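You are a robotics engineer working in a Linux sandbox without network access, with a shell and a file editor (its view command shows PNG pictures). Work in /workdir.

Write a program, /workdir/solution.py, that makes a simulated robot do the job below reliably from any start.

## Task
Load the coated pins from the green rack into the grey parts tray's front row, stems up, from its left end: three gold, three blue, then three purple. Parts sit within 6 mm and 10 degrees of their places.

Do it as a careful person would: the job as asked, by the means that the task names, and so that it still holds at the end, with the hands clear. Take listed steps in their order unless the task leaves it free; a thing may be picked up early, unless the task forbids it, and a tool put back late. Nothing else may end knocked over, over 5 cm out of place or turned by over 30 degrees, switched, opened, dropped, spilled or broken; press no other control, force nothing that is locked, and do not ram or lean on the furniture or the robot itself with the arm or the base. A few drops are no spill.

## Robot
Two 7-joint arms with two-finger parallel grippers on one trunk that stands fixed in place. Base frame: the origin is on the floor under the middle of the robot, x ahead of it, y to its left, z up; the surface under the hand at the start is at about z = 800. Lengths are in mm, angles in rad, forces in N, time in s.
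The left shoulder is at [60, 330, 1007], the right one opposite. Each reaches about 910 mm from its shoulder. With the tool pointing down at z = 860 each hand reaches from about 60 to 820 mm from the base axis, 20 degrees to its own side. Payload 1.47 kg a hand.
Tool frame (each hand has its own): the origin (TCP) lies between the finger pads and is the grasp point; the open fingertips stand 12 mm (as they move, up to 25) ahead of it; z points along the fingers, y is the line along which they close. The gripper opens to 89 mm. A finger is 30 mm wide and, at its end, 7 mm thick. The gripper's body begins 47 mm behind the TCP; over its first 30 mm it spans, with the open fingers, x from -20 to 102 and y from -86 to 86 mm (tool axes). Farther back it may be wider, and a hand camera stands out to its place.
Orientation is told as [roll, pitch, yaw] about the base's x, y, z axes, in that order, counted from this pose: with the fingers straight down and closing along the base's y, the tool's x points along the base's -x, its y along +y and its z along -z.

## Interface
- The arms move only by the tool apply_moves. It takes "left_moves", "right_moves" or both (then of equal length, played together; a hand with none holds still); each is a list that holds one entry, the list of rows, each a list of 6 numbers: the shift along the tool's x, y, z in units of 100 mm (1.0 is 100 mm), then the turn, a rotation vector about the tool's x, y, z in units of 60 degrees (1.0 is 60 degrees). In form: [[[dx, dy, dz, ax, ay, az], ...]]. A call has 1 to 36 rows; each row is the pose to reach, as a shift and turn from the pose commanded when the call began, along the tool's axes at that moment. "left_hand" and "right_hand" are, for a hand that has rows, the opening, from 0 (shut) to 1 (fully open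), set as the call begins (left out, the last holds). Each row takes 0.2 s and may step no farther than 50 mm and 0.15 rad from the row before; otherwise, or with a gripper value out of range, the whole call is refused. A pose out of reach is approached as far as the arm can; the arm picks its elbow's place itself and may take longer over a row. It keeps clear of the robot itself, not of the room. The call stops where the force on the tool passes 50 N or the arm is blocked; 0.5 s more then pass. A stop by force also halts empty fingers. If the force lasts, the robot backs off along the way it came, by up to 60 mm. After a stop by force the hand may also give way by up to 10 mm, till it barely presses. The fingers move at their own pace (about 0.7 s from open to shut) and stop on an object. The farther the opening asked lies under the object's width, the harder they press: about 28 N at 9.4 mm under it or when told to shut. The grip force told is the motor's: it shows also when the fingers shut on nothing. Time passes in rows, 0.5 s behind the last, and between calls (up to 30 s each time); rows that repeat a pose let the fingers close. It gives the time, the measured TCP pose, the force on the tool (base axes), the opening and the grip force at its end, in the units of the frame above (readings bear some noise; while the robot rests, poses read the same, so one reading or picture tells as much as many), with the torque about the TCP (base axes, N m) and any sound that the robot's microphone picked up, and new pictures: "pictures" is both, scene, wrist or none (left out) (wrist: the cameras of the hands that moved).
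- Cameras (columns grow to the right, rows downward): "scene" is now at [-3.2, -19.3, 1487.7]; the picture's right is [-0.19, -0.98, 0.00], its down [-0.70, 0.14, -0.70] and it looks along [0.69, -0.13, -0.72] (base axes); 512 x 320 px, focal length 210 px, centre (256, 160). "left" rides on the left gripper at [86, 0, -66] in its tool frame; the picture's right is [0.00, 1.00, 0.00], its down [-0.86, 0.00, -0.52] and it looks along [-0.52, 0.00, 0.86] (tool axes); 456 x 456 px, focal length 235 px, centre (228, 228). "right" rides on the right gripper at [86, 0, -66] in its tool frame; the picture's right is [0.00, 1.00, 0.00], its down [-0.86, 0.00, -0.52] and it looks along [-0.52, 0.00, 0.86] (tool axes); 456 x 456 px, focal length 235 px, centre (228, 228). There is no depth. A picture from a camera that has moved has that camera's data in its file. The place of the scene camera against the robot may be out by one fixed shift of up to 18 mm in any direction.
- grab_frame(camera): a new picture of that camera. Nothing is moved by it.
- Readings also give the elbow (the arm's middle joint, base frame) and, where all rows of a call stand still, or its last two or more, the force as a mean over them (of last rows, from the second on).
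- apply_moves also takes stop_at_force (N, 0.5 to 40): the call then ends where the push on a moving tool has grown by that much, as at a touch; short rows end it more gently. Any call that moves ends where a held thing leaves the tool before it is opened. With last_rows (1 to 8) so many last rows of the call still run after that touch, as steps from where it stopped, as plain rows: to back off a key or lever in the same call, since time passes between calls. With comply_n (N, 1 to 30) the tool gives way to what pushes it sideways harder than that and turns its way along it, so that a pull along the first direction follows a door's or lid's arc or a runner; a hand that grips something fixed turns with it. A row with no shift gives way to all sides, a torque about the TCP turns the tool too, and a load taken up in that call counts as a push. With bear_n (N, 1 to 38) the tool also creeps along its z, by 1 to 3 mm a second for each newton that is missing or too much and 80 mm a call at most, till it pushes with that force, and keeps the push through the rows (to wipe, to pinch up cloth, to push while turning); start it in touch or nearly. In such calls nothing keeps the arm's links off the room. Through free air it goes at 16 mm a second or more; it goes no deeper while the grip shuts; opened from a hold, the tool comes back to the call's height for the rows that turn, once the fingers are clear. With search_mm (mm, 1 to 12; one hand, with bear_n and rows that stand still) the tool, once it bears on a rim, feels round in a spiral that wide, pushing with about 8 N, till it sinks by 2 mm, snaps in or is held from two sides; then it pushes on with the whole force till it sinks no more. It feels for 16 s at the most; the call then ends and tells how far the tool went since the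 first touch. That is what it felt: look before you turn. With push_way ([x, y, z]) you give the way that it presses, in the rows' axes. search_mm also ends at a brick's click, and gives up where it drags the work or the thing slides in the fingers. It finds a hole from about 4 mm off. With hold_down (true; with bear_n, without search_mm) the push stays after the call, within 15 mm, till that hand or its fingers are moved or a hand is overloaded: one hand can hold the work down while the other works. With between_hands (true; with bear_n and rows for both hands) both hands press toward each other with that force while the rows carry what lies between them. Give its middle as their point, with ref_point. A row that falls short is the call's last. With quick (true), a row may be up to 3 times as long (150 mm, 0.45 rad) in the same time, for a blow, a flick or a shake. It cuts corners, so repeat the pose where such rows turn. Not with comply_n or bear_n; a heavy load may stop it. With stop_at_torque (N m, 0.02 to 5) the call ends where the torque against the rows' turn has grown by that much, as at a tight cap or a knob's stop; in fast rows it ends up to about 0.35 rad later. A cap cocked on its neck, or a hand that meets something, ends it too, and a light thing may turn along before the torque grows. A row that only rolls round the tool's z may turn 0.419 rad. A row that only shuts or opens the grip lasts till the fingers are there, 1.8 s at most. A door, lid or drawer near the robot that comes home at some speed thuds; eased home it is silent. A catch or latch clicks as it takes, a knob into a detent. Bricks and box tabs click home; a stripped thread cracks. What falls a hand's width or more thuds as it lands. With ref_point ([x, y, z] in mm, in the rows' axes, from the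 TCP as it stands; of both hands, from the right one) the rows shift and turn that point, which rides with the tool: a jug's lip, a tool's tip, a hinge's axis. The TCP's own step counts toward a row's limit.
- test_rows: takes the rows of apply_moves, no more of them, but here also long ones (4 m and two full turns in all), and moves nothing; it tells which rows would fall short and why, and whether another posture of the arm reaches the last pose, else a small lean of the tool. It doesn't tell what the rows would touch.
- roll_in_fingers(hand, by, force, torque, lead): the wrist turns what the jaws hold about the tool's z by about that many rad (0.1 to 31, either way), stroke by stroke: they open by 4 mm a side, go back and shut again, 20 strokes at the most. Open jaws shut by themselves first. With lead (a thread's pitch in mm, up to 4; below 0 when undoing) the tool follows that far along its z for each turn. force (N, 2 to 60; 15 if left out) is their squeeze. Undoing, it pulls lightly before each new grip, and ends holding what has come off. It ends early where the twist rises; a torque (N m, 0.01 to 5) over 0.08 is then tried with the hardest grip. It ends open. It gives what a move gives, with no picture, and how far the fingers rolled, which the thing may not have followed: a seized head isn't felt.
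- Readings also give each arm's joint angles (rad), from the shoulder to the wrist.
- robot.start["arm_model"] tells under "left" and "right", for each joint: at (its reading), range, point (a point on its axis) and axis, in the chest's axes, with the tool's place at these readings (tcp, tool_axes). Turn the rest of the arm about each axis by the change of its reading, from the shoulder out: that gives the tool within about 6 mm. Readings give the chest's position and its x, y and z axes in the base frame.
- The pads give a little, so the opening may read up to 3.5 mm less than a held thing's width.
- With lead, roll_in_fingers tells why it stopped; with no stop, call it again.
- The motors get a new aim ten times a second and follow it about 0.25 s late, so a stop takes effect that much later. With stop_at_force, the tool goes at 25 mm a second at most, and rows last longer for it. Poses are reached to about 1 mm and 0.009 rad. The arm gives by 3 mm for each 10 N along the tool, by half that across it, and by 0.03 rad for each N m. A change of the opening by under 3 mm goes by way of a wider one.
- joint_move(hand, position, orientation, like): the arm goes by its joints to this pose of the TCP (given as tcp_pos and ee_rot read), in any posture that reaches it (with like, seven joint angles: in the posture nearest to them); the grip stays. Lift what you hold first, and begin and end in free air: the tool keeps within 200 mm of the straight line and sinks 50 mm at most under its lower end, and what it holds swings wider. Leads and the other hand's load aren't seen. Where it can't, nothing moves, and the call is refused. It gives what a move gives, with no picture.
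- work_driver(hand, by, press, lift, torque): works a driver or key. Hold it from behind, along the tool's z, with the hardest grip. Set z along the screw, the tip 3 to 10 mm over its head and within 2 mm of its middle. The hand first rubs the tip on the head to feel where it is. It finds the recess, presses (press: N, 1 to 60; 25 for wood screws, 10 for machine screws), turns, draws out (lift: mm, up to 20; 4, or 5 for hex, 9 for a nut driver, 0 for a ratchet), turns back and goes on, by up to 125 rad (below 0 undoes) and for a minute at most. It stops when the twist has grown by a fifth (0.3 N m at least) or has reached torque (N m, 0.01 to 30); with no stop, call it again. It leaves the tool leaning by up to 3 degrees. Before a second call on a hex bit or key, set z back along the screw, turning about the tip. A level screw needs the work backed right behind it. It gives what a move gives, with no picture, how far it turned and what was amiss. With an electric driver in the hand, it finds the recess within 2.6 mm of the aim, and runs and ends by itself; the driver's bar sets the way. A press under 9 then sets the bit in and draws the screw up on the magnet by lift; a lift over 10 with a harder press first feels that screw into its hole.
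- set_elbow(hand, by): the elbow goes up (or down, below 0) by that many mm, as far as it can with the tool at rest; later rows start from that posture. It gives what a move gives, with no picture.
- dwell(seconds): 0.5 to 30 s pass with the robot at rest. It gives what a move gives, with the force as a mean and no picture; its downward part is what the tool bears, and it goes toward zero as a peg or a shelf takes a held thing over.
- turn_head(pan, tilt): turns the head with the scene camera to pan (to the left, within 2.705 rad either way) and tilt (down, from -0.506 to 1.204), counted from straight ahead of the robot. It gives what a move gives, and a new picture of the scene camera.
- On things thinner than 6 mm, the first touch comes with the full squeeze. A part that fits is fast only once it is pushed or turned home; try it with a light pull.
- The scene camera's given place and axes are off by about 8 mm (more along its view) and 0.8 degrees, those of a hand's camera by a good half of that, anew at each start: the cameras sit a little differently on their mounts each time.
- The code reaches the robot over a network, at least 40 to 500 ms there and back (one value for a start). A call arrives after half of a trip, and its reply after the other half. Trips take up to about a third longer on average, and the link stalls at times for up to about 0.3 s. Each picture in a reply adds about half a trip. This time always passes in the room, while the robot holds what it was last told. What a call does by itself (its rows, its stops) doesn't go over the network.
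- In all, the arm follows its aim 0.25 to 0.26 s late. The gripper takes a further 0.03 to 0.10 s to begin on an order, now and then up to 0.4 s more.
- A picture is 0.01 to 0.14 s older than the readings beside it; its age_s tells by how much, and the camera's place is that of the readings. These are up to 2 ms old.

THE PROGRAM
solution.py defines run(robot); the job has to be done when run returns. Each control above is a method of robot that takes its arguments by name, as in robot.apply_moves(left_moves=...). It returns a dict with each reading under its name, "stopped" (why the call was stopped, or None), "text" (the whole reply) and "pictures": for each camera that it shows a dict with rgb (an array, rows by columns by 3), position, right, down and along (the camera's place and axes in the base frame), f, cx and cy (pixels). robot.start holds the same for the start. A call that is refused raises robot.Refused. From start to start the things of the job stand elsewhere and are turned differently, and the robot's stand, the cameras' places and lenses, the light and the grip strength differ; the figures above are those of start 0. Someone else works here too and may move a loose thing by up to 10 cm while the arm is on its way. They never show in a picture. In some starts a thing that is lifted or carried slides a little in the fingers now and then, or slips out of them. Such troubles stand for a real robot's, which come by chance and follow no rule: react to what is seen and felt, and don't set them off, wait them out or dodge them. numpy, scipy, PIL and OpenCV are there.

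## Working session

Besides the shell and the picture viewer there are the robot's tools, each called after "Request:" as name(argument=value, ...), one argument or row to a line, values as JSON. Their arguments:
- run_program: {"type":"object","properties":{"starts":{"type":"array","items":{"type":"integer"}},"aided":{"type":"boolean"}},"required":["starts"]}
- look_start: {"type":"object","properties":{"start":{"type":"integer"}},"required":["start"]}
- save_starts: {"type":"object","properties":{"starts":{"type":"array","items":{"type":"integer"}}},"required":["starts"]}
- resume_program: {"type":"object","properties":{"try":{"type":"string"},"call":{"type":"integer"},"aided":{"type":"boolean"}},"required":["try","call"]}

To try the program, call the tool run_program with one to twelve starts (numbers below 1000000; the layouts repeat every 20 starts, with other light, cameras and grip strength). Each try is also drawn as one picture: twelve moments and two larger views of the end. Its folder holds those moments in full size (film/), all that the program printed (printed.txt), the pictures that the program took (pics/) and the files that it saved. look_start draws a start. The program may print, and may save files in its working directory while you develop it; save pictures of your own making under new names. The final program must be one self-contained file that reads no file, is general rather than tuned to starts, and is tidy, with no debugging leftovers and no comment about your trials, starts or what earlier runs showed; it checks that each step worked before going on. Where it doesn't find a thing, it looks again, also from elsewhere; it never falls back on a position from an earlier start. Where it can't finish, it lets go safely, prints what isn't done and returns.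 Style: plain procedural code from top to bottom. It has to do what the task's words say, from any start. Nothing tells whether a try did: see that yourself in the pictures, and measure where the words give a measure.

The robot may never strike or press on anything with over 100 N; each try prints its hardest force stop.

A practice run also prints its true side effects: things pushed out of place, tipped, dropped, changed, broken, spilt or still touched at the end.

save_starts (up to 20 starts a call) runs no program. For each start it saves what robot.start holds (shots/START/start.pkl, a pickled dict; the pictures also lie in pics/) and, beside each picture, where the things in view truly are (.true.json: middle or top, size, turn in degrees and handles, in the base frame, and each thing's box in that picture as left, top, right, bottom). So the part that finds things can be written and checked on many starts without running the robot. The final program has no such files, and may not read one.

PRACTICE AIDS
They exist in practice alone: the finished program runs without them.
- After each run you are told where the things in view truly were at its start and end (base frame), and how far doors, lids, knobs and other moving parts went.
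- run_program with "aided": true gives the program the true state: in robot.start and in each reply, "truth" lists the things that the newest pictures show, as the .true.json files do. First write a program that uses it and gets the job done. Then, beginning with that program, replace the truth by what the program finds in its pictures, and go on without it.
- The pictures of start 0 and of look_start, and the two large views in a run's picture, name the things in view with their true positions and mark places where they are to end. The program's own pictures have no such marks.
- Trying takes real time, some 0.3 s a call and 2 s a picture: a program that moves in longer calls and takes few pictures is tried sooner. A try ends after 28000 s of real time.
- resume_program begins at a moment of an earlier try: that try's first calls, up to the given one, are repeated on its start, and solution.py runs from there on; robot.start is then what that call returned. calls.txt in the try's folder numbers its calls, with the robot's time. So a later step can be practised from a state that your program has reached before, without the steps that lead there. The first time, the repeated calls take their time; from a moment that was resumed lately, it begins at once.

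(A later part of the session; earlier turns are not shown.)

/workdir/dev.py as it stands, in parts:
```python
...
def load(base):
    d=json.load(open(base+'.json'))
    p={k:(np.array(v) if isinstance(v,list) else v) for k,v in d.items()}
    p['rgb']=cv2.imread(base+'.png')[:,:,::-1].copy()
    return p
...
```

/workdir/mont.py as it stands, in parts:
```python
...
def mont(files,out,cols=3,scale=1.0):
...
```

View /workdir/m.png

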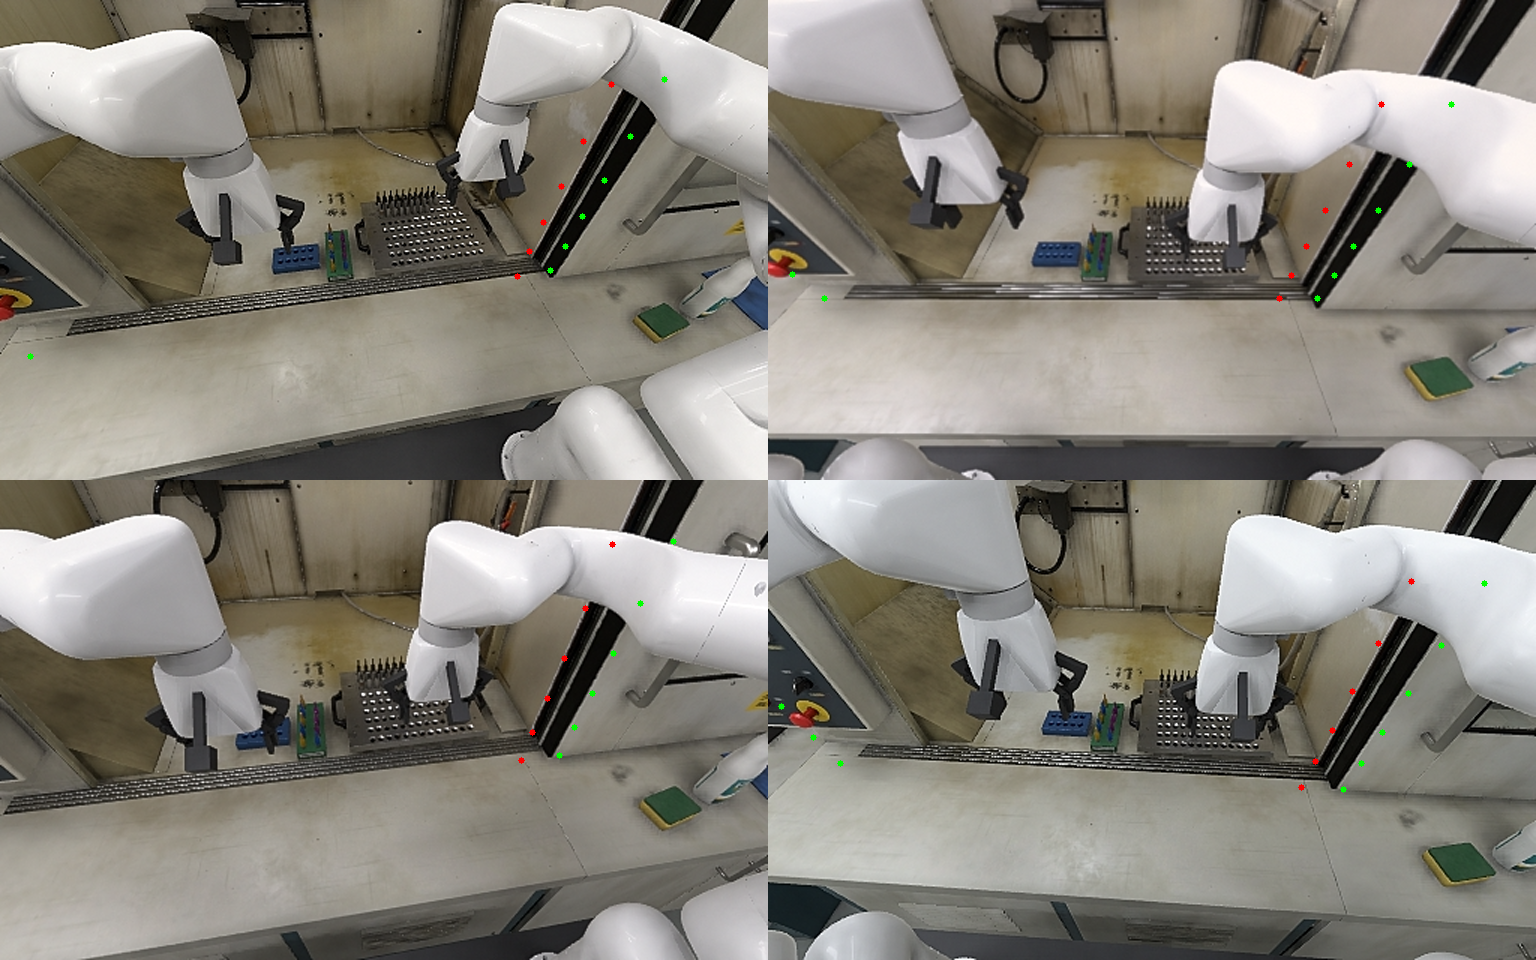

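```bash
cd /workdir; cat > p1.py <<'E'
"""Loads the coated pins from the green rack into the parts tray's front row.

A hand camera is calibrated on the tray's bores, the pins are found by colour and outline, and each
is seated by touch. A pin that slides in the fingers is measured again; one that falls is searched
for and picked up. Lengths are in mm. A tool's attitude is (turn, lean) in degrees: the turn about
the vertical, toward the hand's own side, and the lean that raises the camera's side.
"""
import cv2
import numpy as np
from scipy import ndimage
from scipy.optimize import least_squares
from scipy.spatial.transform import Rotation

ORDER = ["gold"] * 3 + ["blue"] * 3 + ["purple"] * 3
COLOURS = ("gold", "blue", "purple")
UP = np.array([0.0, 0.0, 1.0])

# The robot.
SIDE = {"left": 1, "right": -1}
DOWN = np.diag([-1.0, 1.0, -1.0])
CAMERA = np.array([86.0, 0.0, -66.0])
OVERHEAD = (180, 30)
FULL_OPENING, OPENING = 89.0, 20.0
FINGERTIP, PAD_END, HALF_FINGER = 24.5, 22.5, 15.0

# A pin, measured from its foot.
LENGTH, RADIUS, STEM = 65.0, 6.0, 2.2
COAT, SHOULDER, NECK = 24.5, 42.5, 48.5
WAIST = (COAT + SHOULDER) / 2

# The tray. Its pose is x, y, z and yaw of the front row's left hole.
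PITCH = np.array([31.75, 20.32])
COLUMNS, EMPTY_ROWS = 13, 6
BORE, RIM, CHAMFER, DEPTH = 6.3, 8.4, 2.0, 17.0
TRAY_HEIGHT, RACK_HEIGHT, BENCH_LEVEL = 40.0, 24.0, 800.0


# ---------------------------------------------------------------- geometry

def unit(v):
    return v / np.linalg.norm(v, axis=-1, keepdims=True)


def corners(x, y, z):
    return np.stack(np.meshgrid(x, y, z), -1).reshape(-1, 3).astype(float)


def frame_about(axis, across=None):
    if across is None:
        across = np.cross(axis, [1.0, 0, 0] if abs(axis[0]) < 0.8 else [0, 1.0, 0])
    first = unit(np.cross(across, axis))
    return np.stack([first, np.cross(axis, first), axis], 1)


def tray_axes(tray):
    c, s = np.cos(tray[3]), np.sin(tray[3])
    return np.array([[c, s, 0], [s, -c, 0]])


def on_tray(tray, offsets):
    """Points at the tray's top, so many mm behind and to the right of its first hole."""
    return tray[:3] + np.asarray(offsets, float) @ tray_axes(tray)


def hole_at(tray, index):
    return on_tray(tray, np.asarray(index) * PITCH)


def waist(pin):
    return pin["foot"] + WAIST * pin["axis"]


def tool_pose(reply, hand):
    turn = Rotation.from_euler("xyz", reply[hand + "_ee_rot"]).as_matrix()
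    return np.array(reply[hand + "_tcp_pos"], float), turn @ DOWN


def tool_axes(hand, attitude):
    return Rotation.from_euler("yz", [attitude[1], SIDE[hand] * attitude[0]], degrees=True).as_matrix() @ DOWN


def upright_lean(axis):
    """The lean that stands up a pin with this axis in the tool's frame."""
    return np.degrees(np.arctan2(axis[0], -axis[2]))


# ---------------------------------------------------------------- pictures

def mount(view, error):
    """The view with its camera moved by the mounting error (mm and mrad, in the camera's axes)."""
    place, axes = view["told"]
    turn = Rotation.from_rotvec(error[3:] / 1000).as_matrix()
    return dict(view, place=place + axes @ error[:3], axes=axes @ turn)


def project(view, points):
    d = (points - view["place"]) @ view["axes"]
    return view["centre"] + view["f"] * d[..., :2] / np.maximum(d[..., 2:], 1.0)


def on_level(view, pixels, z):
    n = (np.asarray(pixels, float) - view["centre"]) / view["f"]
    rays = np.concatenate([n, np.ones_like(n[..., :1])], -1) @ view["axes"].T
    return view["place"] + rays * (z - view["place"][2]) / np.minimum(rays[..., 2:], -0.05)


def sample(image, pixels):
    return ndimage.map_coordinates(image, [pixels[..., 1], pixels[..., 0]], order=1, output=np.float32)


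def level_grid(centre, half, z, step):
    x, y = np.mgrid[-half:half:step, -half:half:step]
    return np.stack([centre[0] + x, centre[1] + y, np.full(x.shape, z)], -1)


def colour_maps(rgb):
    """How surely each pixel is gold, blue, purple or green, from 0 to 1."""
    image = cv2.GaussianBlur(rgb.astype(np.float32), (0, 0), 0.6)
    logs = np.log(image[::4, ::4] + 8)
    image /= np.exp(np.median(logs - logs.mean(2, keepdims=True), axis=(0, 1)))
    r, g, b = np.moveaxis(image / (image.mean(2, keepdims=True) + 12), 2, 0)
    warm, rosy = r - b, (r + b) / 2 - g
    amounts = {
        "gold": (warm - 0.44 * rosy) / 1.1,
        "blue": np.minimum(0.44 * rosy - warm, -warm) / 1.05,
        "purple": (rosy + 0.25 * warm) / 0.6,
        "green": -(rosy + 0.25 * warm) / 0.45,
    }
    return {name: np.clip((amount - 0.2) / 0.4, 0, 1) for name, amount in amounts.items()}


def make_view(reply, hand, error):
    """A hand camera's picture with its camera data, its colour maps, the part that the gripper
    leaves free, and the blue areas that are too wide to be pins."""
    picture = reply["pictures"][hand]
    axes = Rotation.from_matrix(np.stack([picture[k] for k in ("right", "down", "along")], 1)).as_matrix()
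    view = mount(dict(told=(np.array(picture["position"], float), axes), f=picture["f"],
                      centre=np.array([picture["cx"], picture["cy"]]) - 0.5,
                      grey=cv2.cvtColor(picture["rgb"], cv2.COLOR_RGB2GRAY).astype(np.float32),
                      **colour_maps(picture["rgb"])), error)
    tcp, tool = tool_pose(reply, hand)
    gap = reply[hand + "_opening"] / 2
    free = np.ones(view["grey"].shape, np.uint8)
    free[int(0.84 * len(free)):] = 0
    for s in (1, -1):
        for thick, z in ((8, (-20, 25)), (14, (-20, 6)), (34, (-45, -18))):
            box = corners((-16, 16), (s * gap, s * (gap + thick)), z) @ tool.T + tcp
            cv2.fillConvexPoly(free, cv2.convexHull(np.round(project(view, box)).astype(np.int32)), 0)
    view["free"] = free.astype(np.float32)
    size = int(32 * view["f"] / max(view["place"][2] - BENCH_LEVEL - RACK_HEIGHT, 100)) | 1
    blue = ndimage.binary_fill_holes(view["blue"] > 0.4).astype(np.uint8)
    block = cv2.morphologyEx(blue, cv2.MORPH_OPEN, cv2.getStructuringElement(cv2.MORPH_ELLIPSE, (size, size)))
    view["block"] = cv2.dilate(block, np.ones((size // 2 | 1,) * 2, np.uint8)).astype(np.float32) * (view["blue"] > 0.1)
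    return view


# ---------------------------------------------------------------- seeing the tray

def dark_discs(view, z):
    """Rough centres of bore-sized dark spots on this level."""
    grid = level_grid(view["place"], 1.1 * (view["place"][2] - z), z, 1.0)
    pixels = project(view, grid)
    radius = np.hypot(*np.mgrid[-11:12, -11:12])
    disc, ring = radius < 5.5, (radius > 8) & (radius < 10.6)
    response = cv2.filter2D(sample(np.log(view["grey"] + 25), pixels), -1, ring / ring.sum() - disc / disc.sum())
    response *= cv2.erode(sample(view["free"], pixels), np.ones((15, 15))) > 0.9
    return grid[(response == ndimage.maximum_filter(response, 13)) & (response > 0.12)]


def fit_rims(view, centres):
    """Centres each bore on both edges of its chamfer. Gives the centres and a score from 0 to 1."""
    angle = np.arange(24) * np.pi / 12
    ways = np.stack([np.cos(angle), np.sin(angle), 0 * angle], 1)
    first, step, blur = 3.0, 0.2, 0.55
    spokes = centres[:, None, None] + ways[:, None] * np.arange(first, 12.01, step)[:, None]
    slope = np.gradient(sample(np.sqrt(view["grey"] + 10), project(view, spokes)), axis=2)
    smooth = ndimage.gaussian_filter1d(slope, blur / step, axis=2)
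    to_camera = view["place"] - centres
    parallax = (CHAMFER * (to_camera @ ways.T) / (to_camera[:, 2:] + CHAMFER))[..., None]
    bore, spoke, tried = np.meshgrid(np.arange(len(centres)), np.arange(24), np.arange(-2, 2.01, 0.1), indexing="ij")
    inner, outer = (ndimage.map_coordinates(smooth, [bore, spoke, (r + tried - first) / step], order=1, mode="nearest")
                    for r in (BORE + parallax, RIM))
    alike = np.minimum(np.exp(-((RIM - BORE - parallax) / (2 * blur)) ** 2), 0.7)
    explained = (inner**2 + outer**2 - 2 * alike * inner * outer) / (1 - alike**2)
    explained *= 2 * np.sqrt(np.pi) * blur / step / ((slope**2).sum(2, keepdims=True) + 0.05)
    shifts = level_grid((0, 0), 1.8, 0, 0.15).reshape(-1, 3)
    shifts = shifts[np.linalg.norm(shifts, axis=1) < 1.95]
    score = explained[:, np.arange(24), np.round((shifts @ ways.T + 2) / 0.1).astype(int)].mean(2)
    best = score.max(1, keepdims=True)
    weight = np.exp((score - best) / 0.01)
    return centres + weight @ shifts / weight.sum(1, keepdims=True), best[:, 0]


def find_lattice(view, z):
    """The bores that form the tray's grid: their centres and (row, column) from an arbitrary one."""
    spots = dark_discs(view, z)
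    if len(spots) < 10:
        return None
    spots, score = fit_rims(view, spots)
    spots = spots[score > 0.55]
    gaps = (spots[None] - spots[:, None])[..., :2]
    distance = np.linalg.norm(gaps, axis=2)
    steps = gaps[(distance > 17) & (distance < 24)]
    if len(steps) < 12:
        return None
    yaw = np.angle(-np.sum((steps[:, 0] + 1j * steps[:, 1]) ** 2)) / 2
    pitch = PITCH * np.median(np.hypot(*steps.T)) / PITCH[1]
    flat = np.c_[spots[:, :2], np.ones(len(spots))]
    best = None
    for seed in np.argsort(-((distance > 17) & (distance < 36)).sum(1))[:5]:
        place = (spots - spots[seed]) @ tray_axes([0, 0, 0, yaw]).T / pitch
        for span in (2, 3, 5, 8, 14):
            index = np.round(place)
            good = (np.abs((place - index) * PITCH).max(1) < 2.5) & (np.abs(index).max(1) <= span)
            if good.sum() < 6 or np.ptp(index[good], axis=0).min() < 1:
                break
            place = flat @ np.linalg.lstsq(flat[good], index[good], rcond=None)[0]
        else:
            if best is None or good.sum() > len(best[0]):
                best = spots[good], index[good]
    return best


def score_holes(view, tray, index):
    """Of these holes, the ones in clear view: their indices, measured centres and scores."""
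    centres = hole_at(tray, index)
    around = centres[:, None] + corners((-8, 8), (-8, 8), (0,))
    to_camera = view["place"] - centres
    clear = (sample(view["free"], project(view, around)).min(1) > 0.9) & (np.hypot(*to_camera.T[:2]) < 1.1 * to_camera[:, 2])
    if not clear.any():
        return index[:0], centres[:0], np.zeros(0)
    return (index[clear],) + fit_rims(view, centres[clear])


def sight_holes(view, tray):
    """The empty holes that show where the tray's pose puts them, and their share of those in view."""
    index, centres, score = score_holes(view, tray, np.mgrid[:EMPTY_ROWS, :COLUMNS].reshape(2, -1).T)
    good = score > 0.62
    return index[good], centres[good], good.sum() / max(len(good), 1)


def solve_tray(sights, tray, error, trust):
    """Fits the tray's pose and the camera's mounting error to (view, indices, pixels) of bores.
    trust: how far the mounting error may leave the given one. Also gives the typical miss in pixels."""
    def misses(v):
        off = [project(mount(view, v[4:]), hole_at(v[:4], index)) - pixels for view, index, pixels in sights]
        return np.concatenate([o.ravel() for o in off] + [(v[4:] - error) / trust])

    rough = least_squares(misses, np.r_[tray, error], x_scale="jac")
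    fit = least_squares(misses, rough.x, x_scale="jac", loss="soft_l1", f_scale=0.3)
    return fit.x[:4], fit.x[4:], np.percentile(np.abs(fit.fun), 85)


def find_tray(view, error):
    """The tray's pose from one picture that shows its front edge and one end, or None."""
    lattice = find_lattice(view, BENCH_LEVEL + TRAY_HEIGHT)
    if lattice is None or len(lattice[0]) < 20:
        return None
    centres, index = lattice
    index = index - index.min(0)
    behind, _, origin = np.linalg.lstsq(np.c_[index, np.ones(len(index))], centres, rcond=None)[0]
    tray = np.r_[origin, np.arctan2(behind[1], behind[0])]
    tray, _, miss = solve_tray([(view, index, project(view, centres))], tray, error, 0.01)
    index, _, score = score_holes(view, tray, np.mgrid[-4:9, -COLUMNS:2 * COLUMNS].reshape(2, -1).T)
    votes = []
    for first in np.mgrid[-3:3, -COLUMNS:3].reshape(2, -1).T:
        row, column = (index - first).T
        inside = (row >= 0) & (column >= 0) & (column < COLUMNS)
        votes.append((np.where(score > 0.62, 1, -0.25 * (row < EMPTY_ROWS))[inside].sum(), tuple(first)))
    votes.sort(reverse=True)
    if miss > 1 or votes[0][0] - votes[1][0] < 0.9:
        return None
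    return np.r_[hole_at(tray, votes[0][1]), tray[3]]


# ---------------------------------------------------------------- seeing the pins

def telling(view, colour):
    """The pixels where a pin of this colour would show."""
    others = sum(view[c] for c in COLOURS if c != colour) * (1 - view["block"])
    shown = np.clip(1 - others, 0, 1) * view["free"]
    return shown * (1 - view["block"]) if colour == "blue" else shown


def outline_distance(view, foot, axis, pixels):
    """The pixels' distance from the outline of a pin's coated part, below zero inside."""
    angle = np.arange(20) * np.pi / 10
    ring = np.stack([np.cos(angle), np.sin(angle)], 1) @ frame_about(axis)[:, :2].T
    distance = np.inf
    for part in (((COAT, RADIUS), (SHOULDER, RADIUS), (NECK, STEM)), ((NECK, STEM), (LENGTH, STEM))):
        points = project(view, np.concatenate([foot + h * axis + r * ring for h, r in part]))
        hull = points[cv2.convexHull(points.astype(np.float32), returnPoints=False)[:, 0]]
        edge = np.roll(hull, -1, 0) - hull
        normal = np.stack([edge[:, 1], -edge[:, 0]], 1) / (np.hypot(*edge.T)[:, None] + 1e-9)
        distance = np.minimum(distance, (pixels @ normal.T - (hull * normal).sum(1)).max(1))
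    return distance


def pixels_near(view, foot, axis, margin):
    depth = (foot + WAIST * axis - view["place"]) @ view["axes"][:, 2]
    if depth < 50:
        return np.zeros((0, 2), int)
    ends = project(view, foot + np.outer([COAT, LENGTH], axis))
    span = margin + 1.5 * RADIUS * view["f"] / depth
    low, high = np.clip([ends.min(0) - span, ends.max(0) + span + 1], 0, view["grey"].shape[::-1]).astype(int)
    pixels = np.mgrid[low[0]:high[0], low[1]:high[1]].reshape(2, -1).T
    return pixels[outline_distance(view, foot, axis, pixels) < margin]


def coverage(view, pin):
    """How well the pin's colour fills its outline, from 0 to 1, or None where too little of it shows."""
    pixels = pixels_near(view, pin["foot"], pin["axis"], 3)
    at = pixels[:, 1], pixels[:, 0]
    distance = outline_distance(view, pin["foot"], pin["axis"], pixels)
    shown, seen = telling(view, pin["colour"])[at], view[pin["colour"]][at]
    inside = distance < 0
    whole = (2 * RADIUS * view["f"] / np.linalg.norm(waist(pin) - view["place"])) ** 2
    if shown[inside].sum() < 0.6 * whole:
        return None
    return (shown * seen)[inside].sum() / (shown[inside].sum() + (shown * seen)[distance > 1].sum())


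def fit_pin(views, pin, spread, across=None, slide=0.0):
    """Fits a pin's outline to the views. spread: how far it may lie from the given pin, twice across
    and once along its axis in mm, then in its two tilts in degrees. "match" tells how well it fits."""
    frame = frame_about(pin["axis"], across)

    def pose(v):
        axis = unit(frame @ np.r_[np.radians(v[3:]), 1])
        return waist(pin) + frame[:, :2] @ v[:2] + (v[2] - WAIST) * axis, axis

    def misses(v, patches, soft):
        off = [(0.5 - 0.5 * np.tanh(outline_distance(view, *pose(v), pixels) / soft) - seen) * shown
               for view, pixels, seen, shown in patches]
        return np.concatenate(off + [v / spread])

    v = np.array([0, 0, slide, 0, 0], float)
    for soft, blur in ((3.0, 2.4), (1.1, 0.3)):
        patches = []
        for view in views:
            pixels = pixels_near(view, *pose(v), 3 + 1.5 * soft)
            at = pixels[:, 1], pixels[:, 0]
            seen = cv2.GaussianBlur(view[pin["colour"]], (0, 0), blur)
            patches.append((view, pixels, seen[at], telling(view, pin["colour"])[at]))
        v = least_squares(misses, v, args=(patches, soft), x_scale=[1, 1, 1, 2, 2], xtol=1e-3, ftol=1e-3, max_nfev=20).x
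    pin = dict(pin, **dict(zip(("foot", "axis"), pose(v))))
    covers = [c for c in (coverage(view, pin) for view in views) if c is not None]
    return dict(pin, match=np.mean(covers) if len(covers) >= min(2, len(views)) else 0.0)


def guess_pin(views, maps, first, pixel, floor):
    """The foot and axis through this pixel of one view that lie best on the colour in all views."""
    k = np.arange(600)
    rise = 1 - 2 * k / len(k)
    ways = np.stack([np.sqrt(1 - rise**2) * np.cos(2.4 * k), np.sqrt(1 - rise**2) * np.sin(2.4 * k), rise], 1)
    waists = np.array([on_level(first, pixel, z) for z in floor + np.arange(4, 90, 2.5)])
    points = waists[:, None, None] + ways[None, :, None] * np.array([-5, 0, 6, 14, 21, 27])[:, None]
    total = count = 0
    for view, (seen, shown) in zip(views, maps):
        pixels = project(view, points)
        weight = sample(shown, pixels)
        total = total + (weight * np.sqrt(sample(seen, pixels))).sum(2)
        count = count + weight.sum(2)
    score = total / (count + 2) + 0.02 * rise - (points[:, :, -1, 2] < floor)
    i, j = np.unravel_index(score.argmax(), score.shape)
    return waists[i] - WAIST * ways[j], ways[j]


def plain_pose(views, pin):
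    """The pin as standing or as lying level, if that fits the views about as well."""
    if abs(pin["axis"][2]) > 0.85:
        axis = UP * np.sign(pin["axis"][2])
        plain = fit_pin(views, dict(pin, foot=waist(pin) - WAIST * axis, axis=axis), [5, 5, 8, 0.02, 0.02])
    elif abs(pin["axis"][2]) < 0.25:
        axis = unit(pin["axis"] * [1, 1, 0])
        plain = fit_pin(views, dict(pin, foot=waist(pin) - WAIST * axis, axis=axis), [5, 5, 8, 0.02, 10], np.cross(UP, axis))
    else:
        return pin
    return plain if plain["match"] > pin["match"] - 0.03 else pin


def find_pins(views, floor, expected):
    """The coated pins that show in at least two views: those expected that are there, then any others."""
    pins = []
    for colour in COLOURS:
        maps = [(cv2.GaussianBlur(view[colour], (0, 0), 1.2), telling(view, colour)) for view in views]
        unexplained = [(view[colour] * shown > 0.5).astype(np.uint8) for view, (_, shown) in zip(views, maps)]
        waiting = [pin for pin in expected if pin["colour"] == colour]
        for _ in range(len(waiting) + 10):
            if waiting:
                pin = fit_pin(views, waiting.pop(), [1, 1, 2, 0.02, 0.02])
            else:
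                thick = [cv2.distanceTransform(m, cv2.DIST_L2, 5) * (view["place"][2] - floor - 35) / view["f"]
                         for view, m in zip(views, unexplained)]
                n = int(np.argmax([t.max() for t in thick]))
                if thick[n].max() < 3.5:
                    break
                smooth = cv2.GaussianBlur(thick[n], (0, 0), 2) * (thick[n] > 0.8 * thick[n].max())
                v, u = np.unravel_index(smooth.argmax(), smooth.shape)
                cv2.circle(unexplained[n], (int(u), int(v)), 9, 0, -1)
                foot, axis = guess_pin(views, maps, views[n], (u, v), floor)
                pin = plain_pose(views, fit_pin(views, dict(colour=colour, foot=foot, axis=axis), [10, 10, 10, 30, 30]))
            if pin["match"] < 0.6 or any(np.linalg.norm(waist(p) - waist(pin)) < 10 for p in pins):
                continue
            for view, m in zip(views, unexplained):
                pixels = pixels_near(view, pin["foot"], pin["axis"], 2.5)
                m[pixels[:, 1], pixels[:, 0]] = 0
            pins.append(dict(pin, views=views))
    return pins


def find_block(views, key, centre, half, floor):
    """The largest green or blue rack near this centre, as (x, y, half length, half width, yaw), or None."""
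    grid = level_grid(centre, half, floor + RACK_HEIGHT, 2.0)
    somewhere, everywhere = False, True
    for view in views:
        pixels = project(view, grid)
        seen = sample(view[key], pixels) > 0.4
        hidden = sample(view["free"] - sum(view[c] for c in COLOURS) * (1 - view["block"]), pixels) < 0.7
        somewhere, everywhere = somewhere | seen, everywhere & (seen | hidden)
    mask = ndimage.binary_opening(ndimage.binary_closing(somewhere & everywhere, iterations=4), iterations=3)
    labels, count = ndimage.label(mask)
    if not count:
        return None
    points = grid[labels == 1 + np.argmax(np.bincount(labels.ravel())[1:])]
    (x, y), (length, width), angle = cv2.minAreaRect(points[:, :2].astype(np.float32))
    return (x, y, length / 2 + 1, width / 2 + 1, np.radians(angle)) if length * width > 4000 else None
E
cat > t_tray.py <<'E'
import pickle,glob,time
from p1 import *
np.set_printoptions(precision=2,suppress=True,linewidth=200)
def hand_of(L): return 'left' if 'left' in L[2]['pictures'] else 'right'
for d in sorted(glob.glob('runs/00[67]_*')):
    L=pickle.load(open(d+'/log.pkl','rb')); h=hand_of(L); cal,tray=pickle.load(open(d+'/cal2.pkl','rb'))
    out=[]; t0=time.time()
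    for i,e in ((2,np.zeros(6)),(2,cal),(3,cal),(-1,cal)):
        t=find_tray(make_view(L[i],h,e),e); out.append(None if t is None else (t-tray)[:3].round(1).tolist())
    hv=[make_view(r,h,cal) for r in L if r.get('tag')=='carry' and h in r['pictures']]
    S=[sight_holes(v,tray) for v in hv]
    bad=[sight_holes(hv[2],tray+np.r_[s,0,0])[2] for s in ([3,0],[0,3],[5,5],[0,10],[15,0])]
    print(d[9:],out,min(len(s[0]) for s in S),round(min(s[2] for s in S),2),np.array(bad),np.mean([np.median(s[1]-hole_at(tray,s[0]),0)[:2] for s in S if len(s[0])],0),round(time.time()-t0))
v=make_view(L[2],h,cal)
print(find_block([v],'green',tray,300,800),find_block([v],'block',tray,400,800))
E
python3 t_tray.py
```

```text
start0 [None, None, [0.0, -0.1, -0.3], None] 13 0.76 [0.36 0.29 0.   0.   0.  ] [0.17 0.17] 3
start3 [[-2.0, 4.7, 5.5], None, [0.2, 0.0, 0.1], [-0.0, 0.2, -0.6]] 27 1.0 [0.   0.06 0.   0.   0.  ] [-0.13  0.1 ] 3
start1 [None, None, [0.1, 0.0, -0.0], [-0.0, -0.3, -0.2]] 33 1.0 [0.58 0.16 0.   0.   0.  ] [ 0.32 -0.04] 3
start10 [[3.4, 1.8, -12.7], None, [-0.0, 0.0, 0.0], [-0.1, -0.2, -0.0]] 0 0.0 [0.   0.14 0.   0.   0.  ] [0.11 0.1 ] 3
start11 [[0.3, 6.5, 1.2], [0.1, -0.1, -0.4], [0.1, -0.1, -0.3], [0.3, 0.2, -0.4]] 27 0.97 [0. 0. 0. 0. 0.] [ 0.14 -0.02] 3
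start2 [[8.6, -2.4, -1.0], None, None, [0.2, -0.2, -0.2]] 9 0.9 [0. 0. 0. 0. 0.] [-0.05  0.24] 3
start4 [[2.3, 0.7, -5.6], [-0.1, -0.0, 0.0], [0.0, -0.0, -0.1], [0.1, -0.1, -0.3]] 11 0.82 [0.05 0.   0.   0.   0.  ] [0.07 0.16] 3
start5 [None, [-0.2, -0.0, -0.1], [0.5, 0.1, 0.0], [0.1, -0.1, -0.2]] 29 0.97 [0.   0.14 0.   0.   0.  ] [0.23 0.3 ] 2
start6 [[6.4, 3.6, -1.2], None, [0.1, -0.0, -0.1], [-0.2, -0.5, -0.3]] 13 0.87 [0.05 0.67 0.   0.   0.  ] [0.14 0.41] 2
start7 [[-0.8, -3.0, 11.7], [-0.4, 0.2, 0.5], [0.2, 0.1, 0.1], [-0.4, -0.2, -0.3]] 29 0.92 [0.   0.09 0.   0.   0.  ] [-0.38  0.28] 2
start8 [[7.2, -6.2, 3.7], [-0.1, 0.1, 0.1], None, [-0.1, 0.0, -0.2]] 12 0.66 [0. 0. 0. 0. 0.] [-0.1   0.13] 3
start9 [[-2.3, -3.7, 0.9], [-0.1, -0.1, -0.0], [0.2, -0.1, -0.2], [-0.2, -0.1, -0.7]] 30 0.98 [0.   0.28 0.   0.   0.  ] [-0.09  0.25] 3
(612.3447265625, 153.5706329345703, 38.000003814697266, 86.0, np.float64(1.5707963267948966)) (613.3447265625, 260.57061767578125, 72.99999237060547, 41.0, np.float64(1.5707963267948966))
```

```bash
cd /workdir; cat > t_tray2.py <<'E'
import pickle,glob,time
from p1 import *
np.set_printoptions(precision=2,suppress=True,linewidth=200)
def hand_of(L): return 'left' if 'left' in L[2]['pictures'] else 'right'
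for d,i in (('runs/006_start0',2),('runs/007_start1',2),('runs/007_start2',3),('runs/006_start0',-1)):
    L=pickle.load(open(d+'/log.pkl','rb')); h=hand_of(L); cal,tray=pickle.load(open(d+'/cal2.pkl','rb'))
    v=make_view(L[i],h,cal)
    sp=dark_discs(v,840); s2,sc=fit_rims(v,sp); lat=find_lattice(v,840)
    print(d,len(sp),(sc>0.55).sum(),lat and len(lat[0]))
    idx,c,score=score_holes(v,tray,np.mgrid[-3:10,-3:16].reshape(2,-1).T)
    M=np.full((13,19),'  ',object)
    for (a,b),q in zip(idx,score): M[a+3,b+3]='%2d'%min(99,q*100)
    print('\n'.join(' '.join(r) for r in M[::-1]))
E
python3 t_tray2.py
```

```text
runs/006_start0 234 47 45
                                                        
                                                        
17  1  7 33 32 26 26 27 34 43 36 40 31                  
28  1  4 40 28 32 34 35 38 41 43 50 49 49               
37  1  1 59 54 55 56 57 55 55 51 52 49 50 50 47         
18  6  5 57 56 51 52 59 55 56 52 55 49 52 49 49  3      
26  1  1 67 61 58 61 56 57 57 51 49 51 48 51 47 21      
36  2  1 63 66 64 61 62 57 60 51 50 57 53 50 53  4      
16  5  2 75 72 67 67 62 60 56 50 49 56 51 49 49 18      
24  9  5 76 75 73 69 62 57 55 53 53 56 51 51 50  6      
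33 36 34 30 26 30 29 27 28 33 33 33 30 29 29 31 31      
19 19 19 18 18 17 17 16 17 18 16 19 18 17 16 15 16      
 1  2  0  0  0  0  0              1  1  1  0  0  1      
runs/007_start1 264 86 79
                                                        
                                                        
19  1  8 31 27 25 26 28 35 37 35 40 38 54               
33  1  4 40 30 35 38 34 46 45 46 56 53 56 54 53         
40  0  1 60 59 59 61 60 66 60 61 55 54 56 53 54 15      
18  7  6 64 64 62 65 63 61 62 61 57 55 56 52 56  3      
24  1  1 66 68 68 65 61 67 57 55 59 56 62 61 57 21      
33  2  1 73 71 72 61 68 69 63 60 59 57 65 54 59  3      
12  5  2 73 73 73 69 69 62 64 65 63 59 63 62 57 17      
23  7  3 77 73 76 73 72 70 61 60 61 61 59 56 59  3      
35 37 31 28 28 28 33 31 29 28 30 30 31 30 31 31 30      
20 20 17 16 17 15 16 16 16 17 17 15 15 15 17 18 19      
 1  1  0  0  1  0  0           1  2  1  1  1  0  0  4   
runs/007_start2 157 80 77
                                                        
                                                        
21  3 20 28 31 38 28 30 27 40 41 45 47 75 74            
26  5 10 48 45 45 43 40 46 59 63 81 81 78 78 75         
36  4  2 87 84 86 85 87 86 86 88 82 82 78 76 78         
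37 15 19 84 84 83 83 86 86 87 86 87 87 85 84 80         
36  0  0 86 82 84 83 82 84 84 86 88 87 84 83 82         
27  0  0 81 82 81 84 84 84 85 85 87 88 82 83 83         
19 14 12 86       83          87 88 85 81 83 81         
33  8 11          87          81 85 84 76 75 75         
                  39                      35 31         
                   2                       1  1         
                                                        
runs/006_start0 222 77 77
                                                        
17  1 16 38 37 43 41 43 40 40 37 42 46 42 57 55         
16  3 18 27 31 34 49 31 30 31 40 34 43 59 60 56  9      
28  4 10 45 37 36 37 38 43 47 57 65 62 62 59 57  3 20   
40  3  2 73 72 72 68 70 68 67 69 69 59 60 60 55 16 17 12
43 12 15 78 78 76 76 73 72 71 66 72 68 67 63 65  5 18  9
43  0  0 80 77 78 78 78 76 75 74 67 65 65 65 57 20 17 19
33  0  0 77 73 74 77 78 77 74 73 69 71 65 66 64  5 19 28
23  5  1 75 74 75 75 78 73 77 71 71 63 60 60 57 24  8 21
31  5 17          50       42 40 38 50 62 62 59 12 20 34
39 41             29          28 29 29 31 29 30 30 25 20
 4             17  1              2  1  2  1  0  0  0  4
                1  0                          1  0  0   
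```

```bash
cd /workdir; python3 - <<'E'
s=open('p1.py').read()
s=s.replace('''    first, step, blur = 3.0, 0.2, 0.55
''','''    first, step = 3.0, 0.2
    blur = max(0.5, 0.7 * (view["place"][2] - centres[0, 2]) / view["f"])
''')
open('p1.py','w').write(s)
E
python3 t_tray2.py | awk 'NR<=14 || NR>42' | grep -v '^ *$'; python3 t_tray.py
```

```text
runs/006_start0 234 107 86
22  1 11 42 40 35 34 36 44 54 49 57 40                  
38  2  5 52 37 42 43 41 47 50 53 67 67 68               
51  1  2 76 72 73 74 75 73 73 69 69 67 69 69 66         
23  8  6 75 74 69 69 78 74 75 71 74 68 70 69 69  5      
33  1  2 84 78 77 79 74 76 76 69 69 69 67 71 68 25      
45  2  3 81 83 81 79 80 76 80 71 70 76 72 70 74  6      
19  6  3 89 88 85 85 81 79 75 70 69 75 72 69 70 26      
27 12  8 88 89 89 86 81 76 74 73 73 76 73 72 72  8      
42 49 46 41 37 40 40 38 39 45 46 45 40 39 38 40 40      
24 23 23 22 22 22 21 21 22 23 23 25 26 26 26 25 25      
 1  2  1  0  0  0  0              2  2  1  0  0  1      
runs/006_start0 222 88 82
19  1 20 44 43 49 46 49 47 46 42 47 52 52 68 67         
18  3 22 32 38 39 58 37 37 35 46 41 48 70 72 68 12      
35  4 13 53 43 43 43 44 48 53 63 77 73 73 71 68  4 24   
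51  4  2 85 82 83 79 81 79 79 81 80 71 72 72 67 19 22 14
51 14 18 88 88 86 86 84 83 82 78 83 79 79 75 77  6 23 11
51  0  0 90 86 86 88 89 87 87 86 80 78 78 78 70 23 21 23
39  0  0 87 83 84 87 88 88 86 85 81 83 78 78 77  6 23 34
25  7  1 86 84 85 85 88 84 88 83 82 75 73 73 70 27 11 27
36  6 19          58       48 46 44 59 74 75 71 14 23 38
46 48             36          36 35 36 39 36 37 36 29 23
 4             20  1              2  1  2  1  0  0  0  3
                1  0                          1  0  0   
start0 [[2.6, 5.8, 5.4], [-0.4, 0.1, -0.0], [-0.0, -0.1, -0.3], [-0.4, -0.4, -0.2]] 12 0.76 [0.23 0.17 0.   0.   0.  ] [0.18 0.17] 2
start3 [[-1.9, 4.7, 5.3], [-0.1, -0.0, -0.1], [0.2, 0.0, 0.1], [0.0, 0.2, -0.6]] 27 1.0 [0. 0. 0. 0. 0.] [-0.13  0.1 ] 2
start1 [[3.3, 3.1, -12.3], [-0.3, 0.1, -0.0], [0.1, 0.1, -0.0], [-0.0, -0.2, -0.2]] 33 1.0 [0.53 0.14 0.   0.   0.  ] [ 0.32 -0.04] 2
start10 [[3.4, 1.8, -13.0], [-0.3, 0.0, -0.1], [-0.0, 0.0, 0.0], [-0.1, -0.2, -0.1]] 0 0.0 [0.   0.11 0.   0.   0.  ] [0.1 0.1] 2
start11 [[0.4, 6.5, 1.1], [0.2, -0.1, -0.4], [0.1, -0.1, -0.3], [0.3, 0.3, -0.4]] 27 0.97 [0. 0. 0. 0. 0.] [ 0.13 -0.02] 2
start2 [[8.6, -2.3, -0.9], [-0.2, 0.1, 0.0], None, [0.2, -0.2, -0.2]] 9 0.9 [0. 0. 0. 0. 0.] [-0.05  0.24] 2
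start4 [None, [-0.1, 0.0, 0.0], [0.0, -0.0, -0.1], [0.2, -0.1, -0.3]] 11 0.81 [0.05 0.   0.   0.   0.  ] [0.07 0.17] 2
start5 [None, [-0.2, 0.0, -0.2], [0.5, 0.1, 0.0], [0.1, -0.0, -0.2]] 29 0.97 [0.  0.1 0.  0.  0. ] [0.22 0.3 ] 2
start6 [[6.3, 3.6, -1.1], None, [0.1, -0.0, -0.2], [-0.1, -0.4, -0.3]] 13 0.87 [0.   0.67 0.   0.   0.  ] [0.14 0.41] 3
start7 [[-0.7, -3.0, 11.7], [-0.5, 0.2, 0.5], [0.2, 0.1, 0.1], [-0.4, -0.2, -0.3]] 29 0.92 [0. 0. 0. 0. 0.] [-0.38  0.29] 2
start8 [[7.3, -6.2, 3.6], [-0.1, 0.1, 0.0], None, [-0.0, 0.0, -0.2]] 12 0.71 [0. 0. 0. 0. 0.] [-0.11  0.13] 2
start9 [[-2.4, -3.7, 0.9], [-0.2, -0.0, -0.0], [0.2, -0.1, -0.2], [-0.1, -0.1, -0.7]] 30 0.98 [0.   0.12 0.   0.   0.  ] [-0.1   0.25] 2
(612.3447265625, 153.5706329345703, 38.000003814697266, 86.0, np.float64(1.5707963267948966)) (613.3447265625, 260.57061767578125, 72.99999237060547, 41.0, np.float64(1.5707963267948966))
```

```bash
cd /workdir; cat > t_tray3.py <<'E'
import pickle,glob,time,sys
import p1
from p1 import *
np.set_printoptions(precision=2,suppress=True,linewidth=200)
def hand_of(L): return 'left' if 'left' in L[2]['pictures'] else 'right'
def tr(frame,event,arg):
    if frame.f_code.co_name=='find_tray':
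        def loc(f,e,a):
            if e=='return': l=f.f_locals; print(l['lattice'] and len(l['lattice'][0]),l.get('miss'),l.get('votes',[])[:3],l.get('tray'))
            return loc
        return loc
for d,c in (('runs/007_start4',0),('runs/007_start5',0),('runs/007_start6',1)):
    L=pickle.load(open(d+'/log.pkl','rb')); h=hand_of(L); cal,tray=pickle.load(open(d+'/cal2.pkl','rb'))
    v=make_view(L[2],h,cal*c)
    sys.settrace(tr); find_tray(v,cal*c); sys.settrace(None)
    sp=dark_discs(v,840); s2,sc=fit_rims(v,sp); s2=s2[sc>0.55]
    g=(s2[None]-s2[:,None])[...,:2]; D=np.linalg.norm(g,axis=2); st=g[(D>17)&(D<24)]; print(len(s2),len(st),np.angle(-np.sum((st[:,0]+1j*st[:,1])**2))/2,np.median(np.hypot(*st.T)))
E
python3 t_tray3.py
```

```text
None None [] None
113 176 0.022456991516517453 19.996020742065273
16 None [] None
110 174 0.01907096119858671 20.030880440470536
14 None [] None
97 160 0.02365009974143816 20.315208221658047
```

```bash
cd /workdir; python3 - <<'E'
s=open('p1.py').read()
a=s.index('    flat = np.c_[spots[:, :2], np.ones(len(spots))]'); b=s.index('def score_holes')
s=s[:a]+'''    places = gaps @ tray_axes([0, 0, 0, yaw])[:, :2].T / pitch
    place = places[(np.abs((places - np.round(places)) * PITCH).max(2) < 2.5).sum(1).argmax()]
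    flat = np.c_[spots[:, :2], np.ones(len(spots))]
    for _ in range(3):
        index = np.round(place)
        good = np.abs((place - index) * PITCH).max(1) < 2.5
        if good.sum() < 10 or np.ptp(index[good], axis=0).min() < 1:
            return None
        place = flat @ np.linalg.lstsq(flat[good], index[good], rcond=None)[0]
    return spots[good], index[good]


'''+s[b:]
open('p1.py','w').write(s)
E
python3 t_tray.py | cut -c1-110
```

```text
start0 [[2.6, 5.8, 5.4], [-0.4, 0.1, -0.0], [-0.0, -0.1, -0.3], [-0.4, -0.4, -0.2]] 12 0.76 [0.23 0.17 0.   0.
start3 [[-1.9, 4.7, 5.3], [-0.1, -0.0, -0.1], [0.2, 0.0, 0.1], [0.0, 0.2, -0.6]] 27 1.0 [0. 0. 0. 0. 0.] [-0.1
start1 [[3.3, 3.1, -12.3], [-0.3, 0.1, -0.0], [0.1, 0.1, -0.0], [-0.0, -0.2, -0.2]] 33 1.0 [0.53 0.14 0.   0. 
start10 [[3.4, 1.8, -13.0], [-0.3, 0.0, -0.1], [-0.0, 0.0, 0.0], [-0.1, -0.2, -0.1]] 0 0.0 [0.   0.11 0.   0. 
start11 [[0.4, 6.5, 1.1], None, [0.1, -0.1, -0.3], [0.3, 0.3, -0.4]] 27 0.97 [0. 0. 0. 0. 0.] [ 0.13 -0.02] 3
start2 [[8.6, -2.3, -0.9], [-0.2, 0.1, 0.0], None, [0.2, -0.2, -0.2]] 9 0.9 [0. 0. 0. 0. 0.] [-0.05  0.24] 3
start4 [[2.3, 0.8, -5.6], [-0.1, 0.0, 0.0], [0.0, -0.0, -0.1], [0.2, -0.1, -0.3]] 11 0.81 [0.05 0.   0.   0.  
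start5 [[0.7, -0.3, -4.1], [-0.2, 0.0, -0.2], [0.5, 0.1, 0.0], [0.1, -0.0, -0.2]] 29 0.97 [0.  0.1 0.  0.  0. 
start6 [[6.3, 3.6, -1.1], None, [0.1, -0.0, -0.2], [-0.1, -0.4, -0.3]] 13 0.87 [0.   0.67 0.   0.   0.  ] [0.1
start7 [None, [-0.5, 0.2, 0.5], [0.2, 0.1, 0.1], [-0.4, -0.2, -0.3]] 29 0.92 [0. 0. 0. 0. 0.] [-0.38  0.29] 3
start8 [None, [-0.1, 0.1, 0.0], None, [-0.0, 0.0, -0.2]] 12 0.71 [0. 0. 0. 0. 0.] [-0.11  0.13] 3
start9 [[-2.4, -3.7, 0.9], [-0.2, -0.0, -0.0], [0.2, -0.1, -0.2], [-0.1, -0.1, -0.7]] 30 0.98 [0.   0.12 0.   
(612.3447265625, 153.5706329345703, 38.000003814697266, 86.0, np.float64(1.5707963267948966)) (613.3447265625,
```

```bash
cd /workdir; sed -i "s/(('runs\/007_start4',0),('runs\/007_start5',0),('runs\/007_start6',1))/(('runs\/007_start7',0),('runs\/007_start8',0),('runs\/007_start6',1),('runs\/007_start11',1))/" t_tray3.py; cat >> t_tray3.py <<'E'
    im=cv2.resize(L[2]['pictures'][h]['rgb'][:,:,::-1],None,fx=1.4,fy=1.4).copy()
    for q in project(v,s2)*1.4: cv2.circle(im,(int(q[0]),int(q[1])),2,(0,0,255),-1)
    lat=find_lattice(v,840)
    if lat:
        for q in project(v,lat[0])*1.4: cv2.circle(im,(int(q[0]),int(q[1])),5,(0,255,0),1)
    ims.append(im[:400])
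mont(ims,'m.png',2,1.0)
E
sed -i '1a from mont import mont\nims=[]' t_tray3.py; python3 t_tray3.py
```

```text
82 0.23435636182310593 [(np.float64(0.75), (np.int64(2), np.int64(-12))), (np.float64(0.5), (np.int64(1), np.int64(-12))), (np.float64(0.25), (np.int64(0), np.int64(-12)))] [576.1  290.13 851.73   0.01]
99 162 0.007269869559547237 21.073560472511513
92 0.3080628048744601 [(np.float64(-0.5), (np.int64(2), np.int64(-10))), (np.float64(-0.5), (np.int64(2), np.int64(-11))), (np.float64(-0.5), (np.int64(2), np.int64(-12)))] [532.93 137.44 845.83   0.02]
107 172 0.02338054505471529 20.669544699382463
81 0.21511954923161478 [(np.float64(0.75), (np.int64(2), np.int64(-11))), (np.float64(0.25), (np.int64(2), np.int64(-12))), (np.float64(0.0), (np.int64(1), np.int64(-11)))] [573.88 193.7  840.95   0.02]
97 160 0.02365009974143816 20.315208221658047
79 0.18895732357902514 [(np.float64(-1.0), (np.int64(2), np.int64(-13))), (np.float64(-1.5), (np.int64(1), np.int64(-13))), (np.float64(-2.0), (np.int64(2), np.int64(-12)))] [545.6  272.5  839.52   0.01]
100 162 0.007716072008518519 20.252843291137737
```

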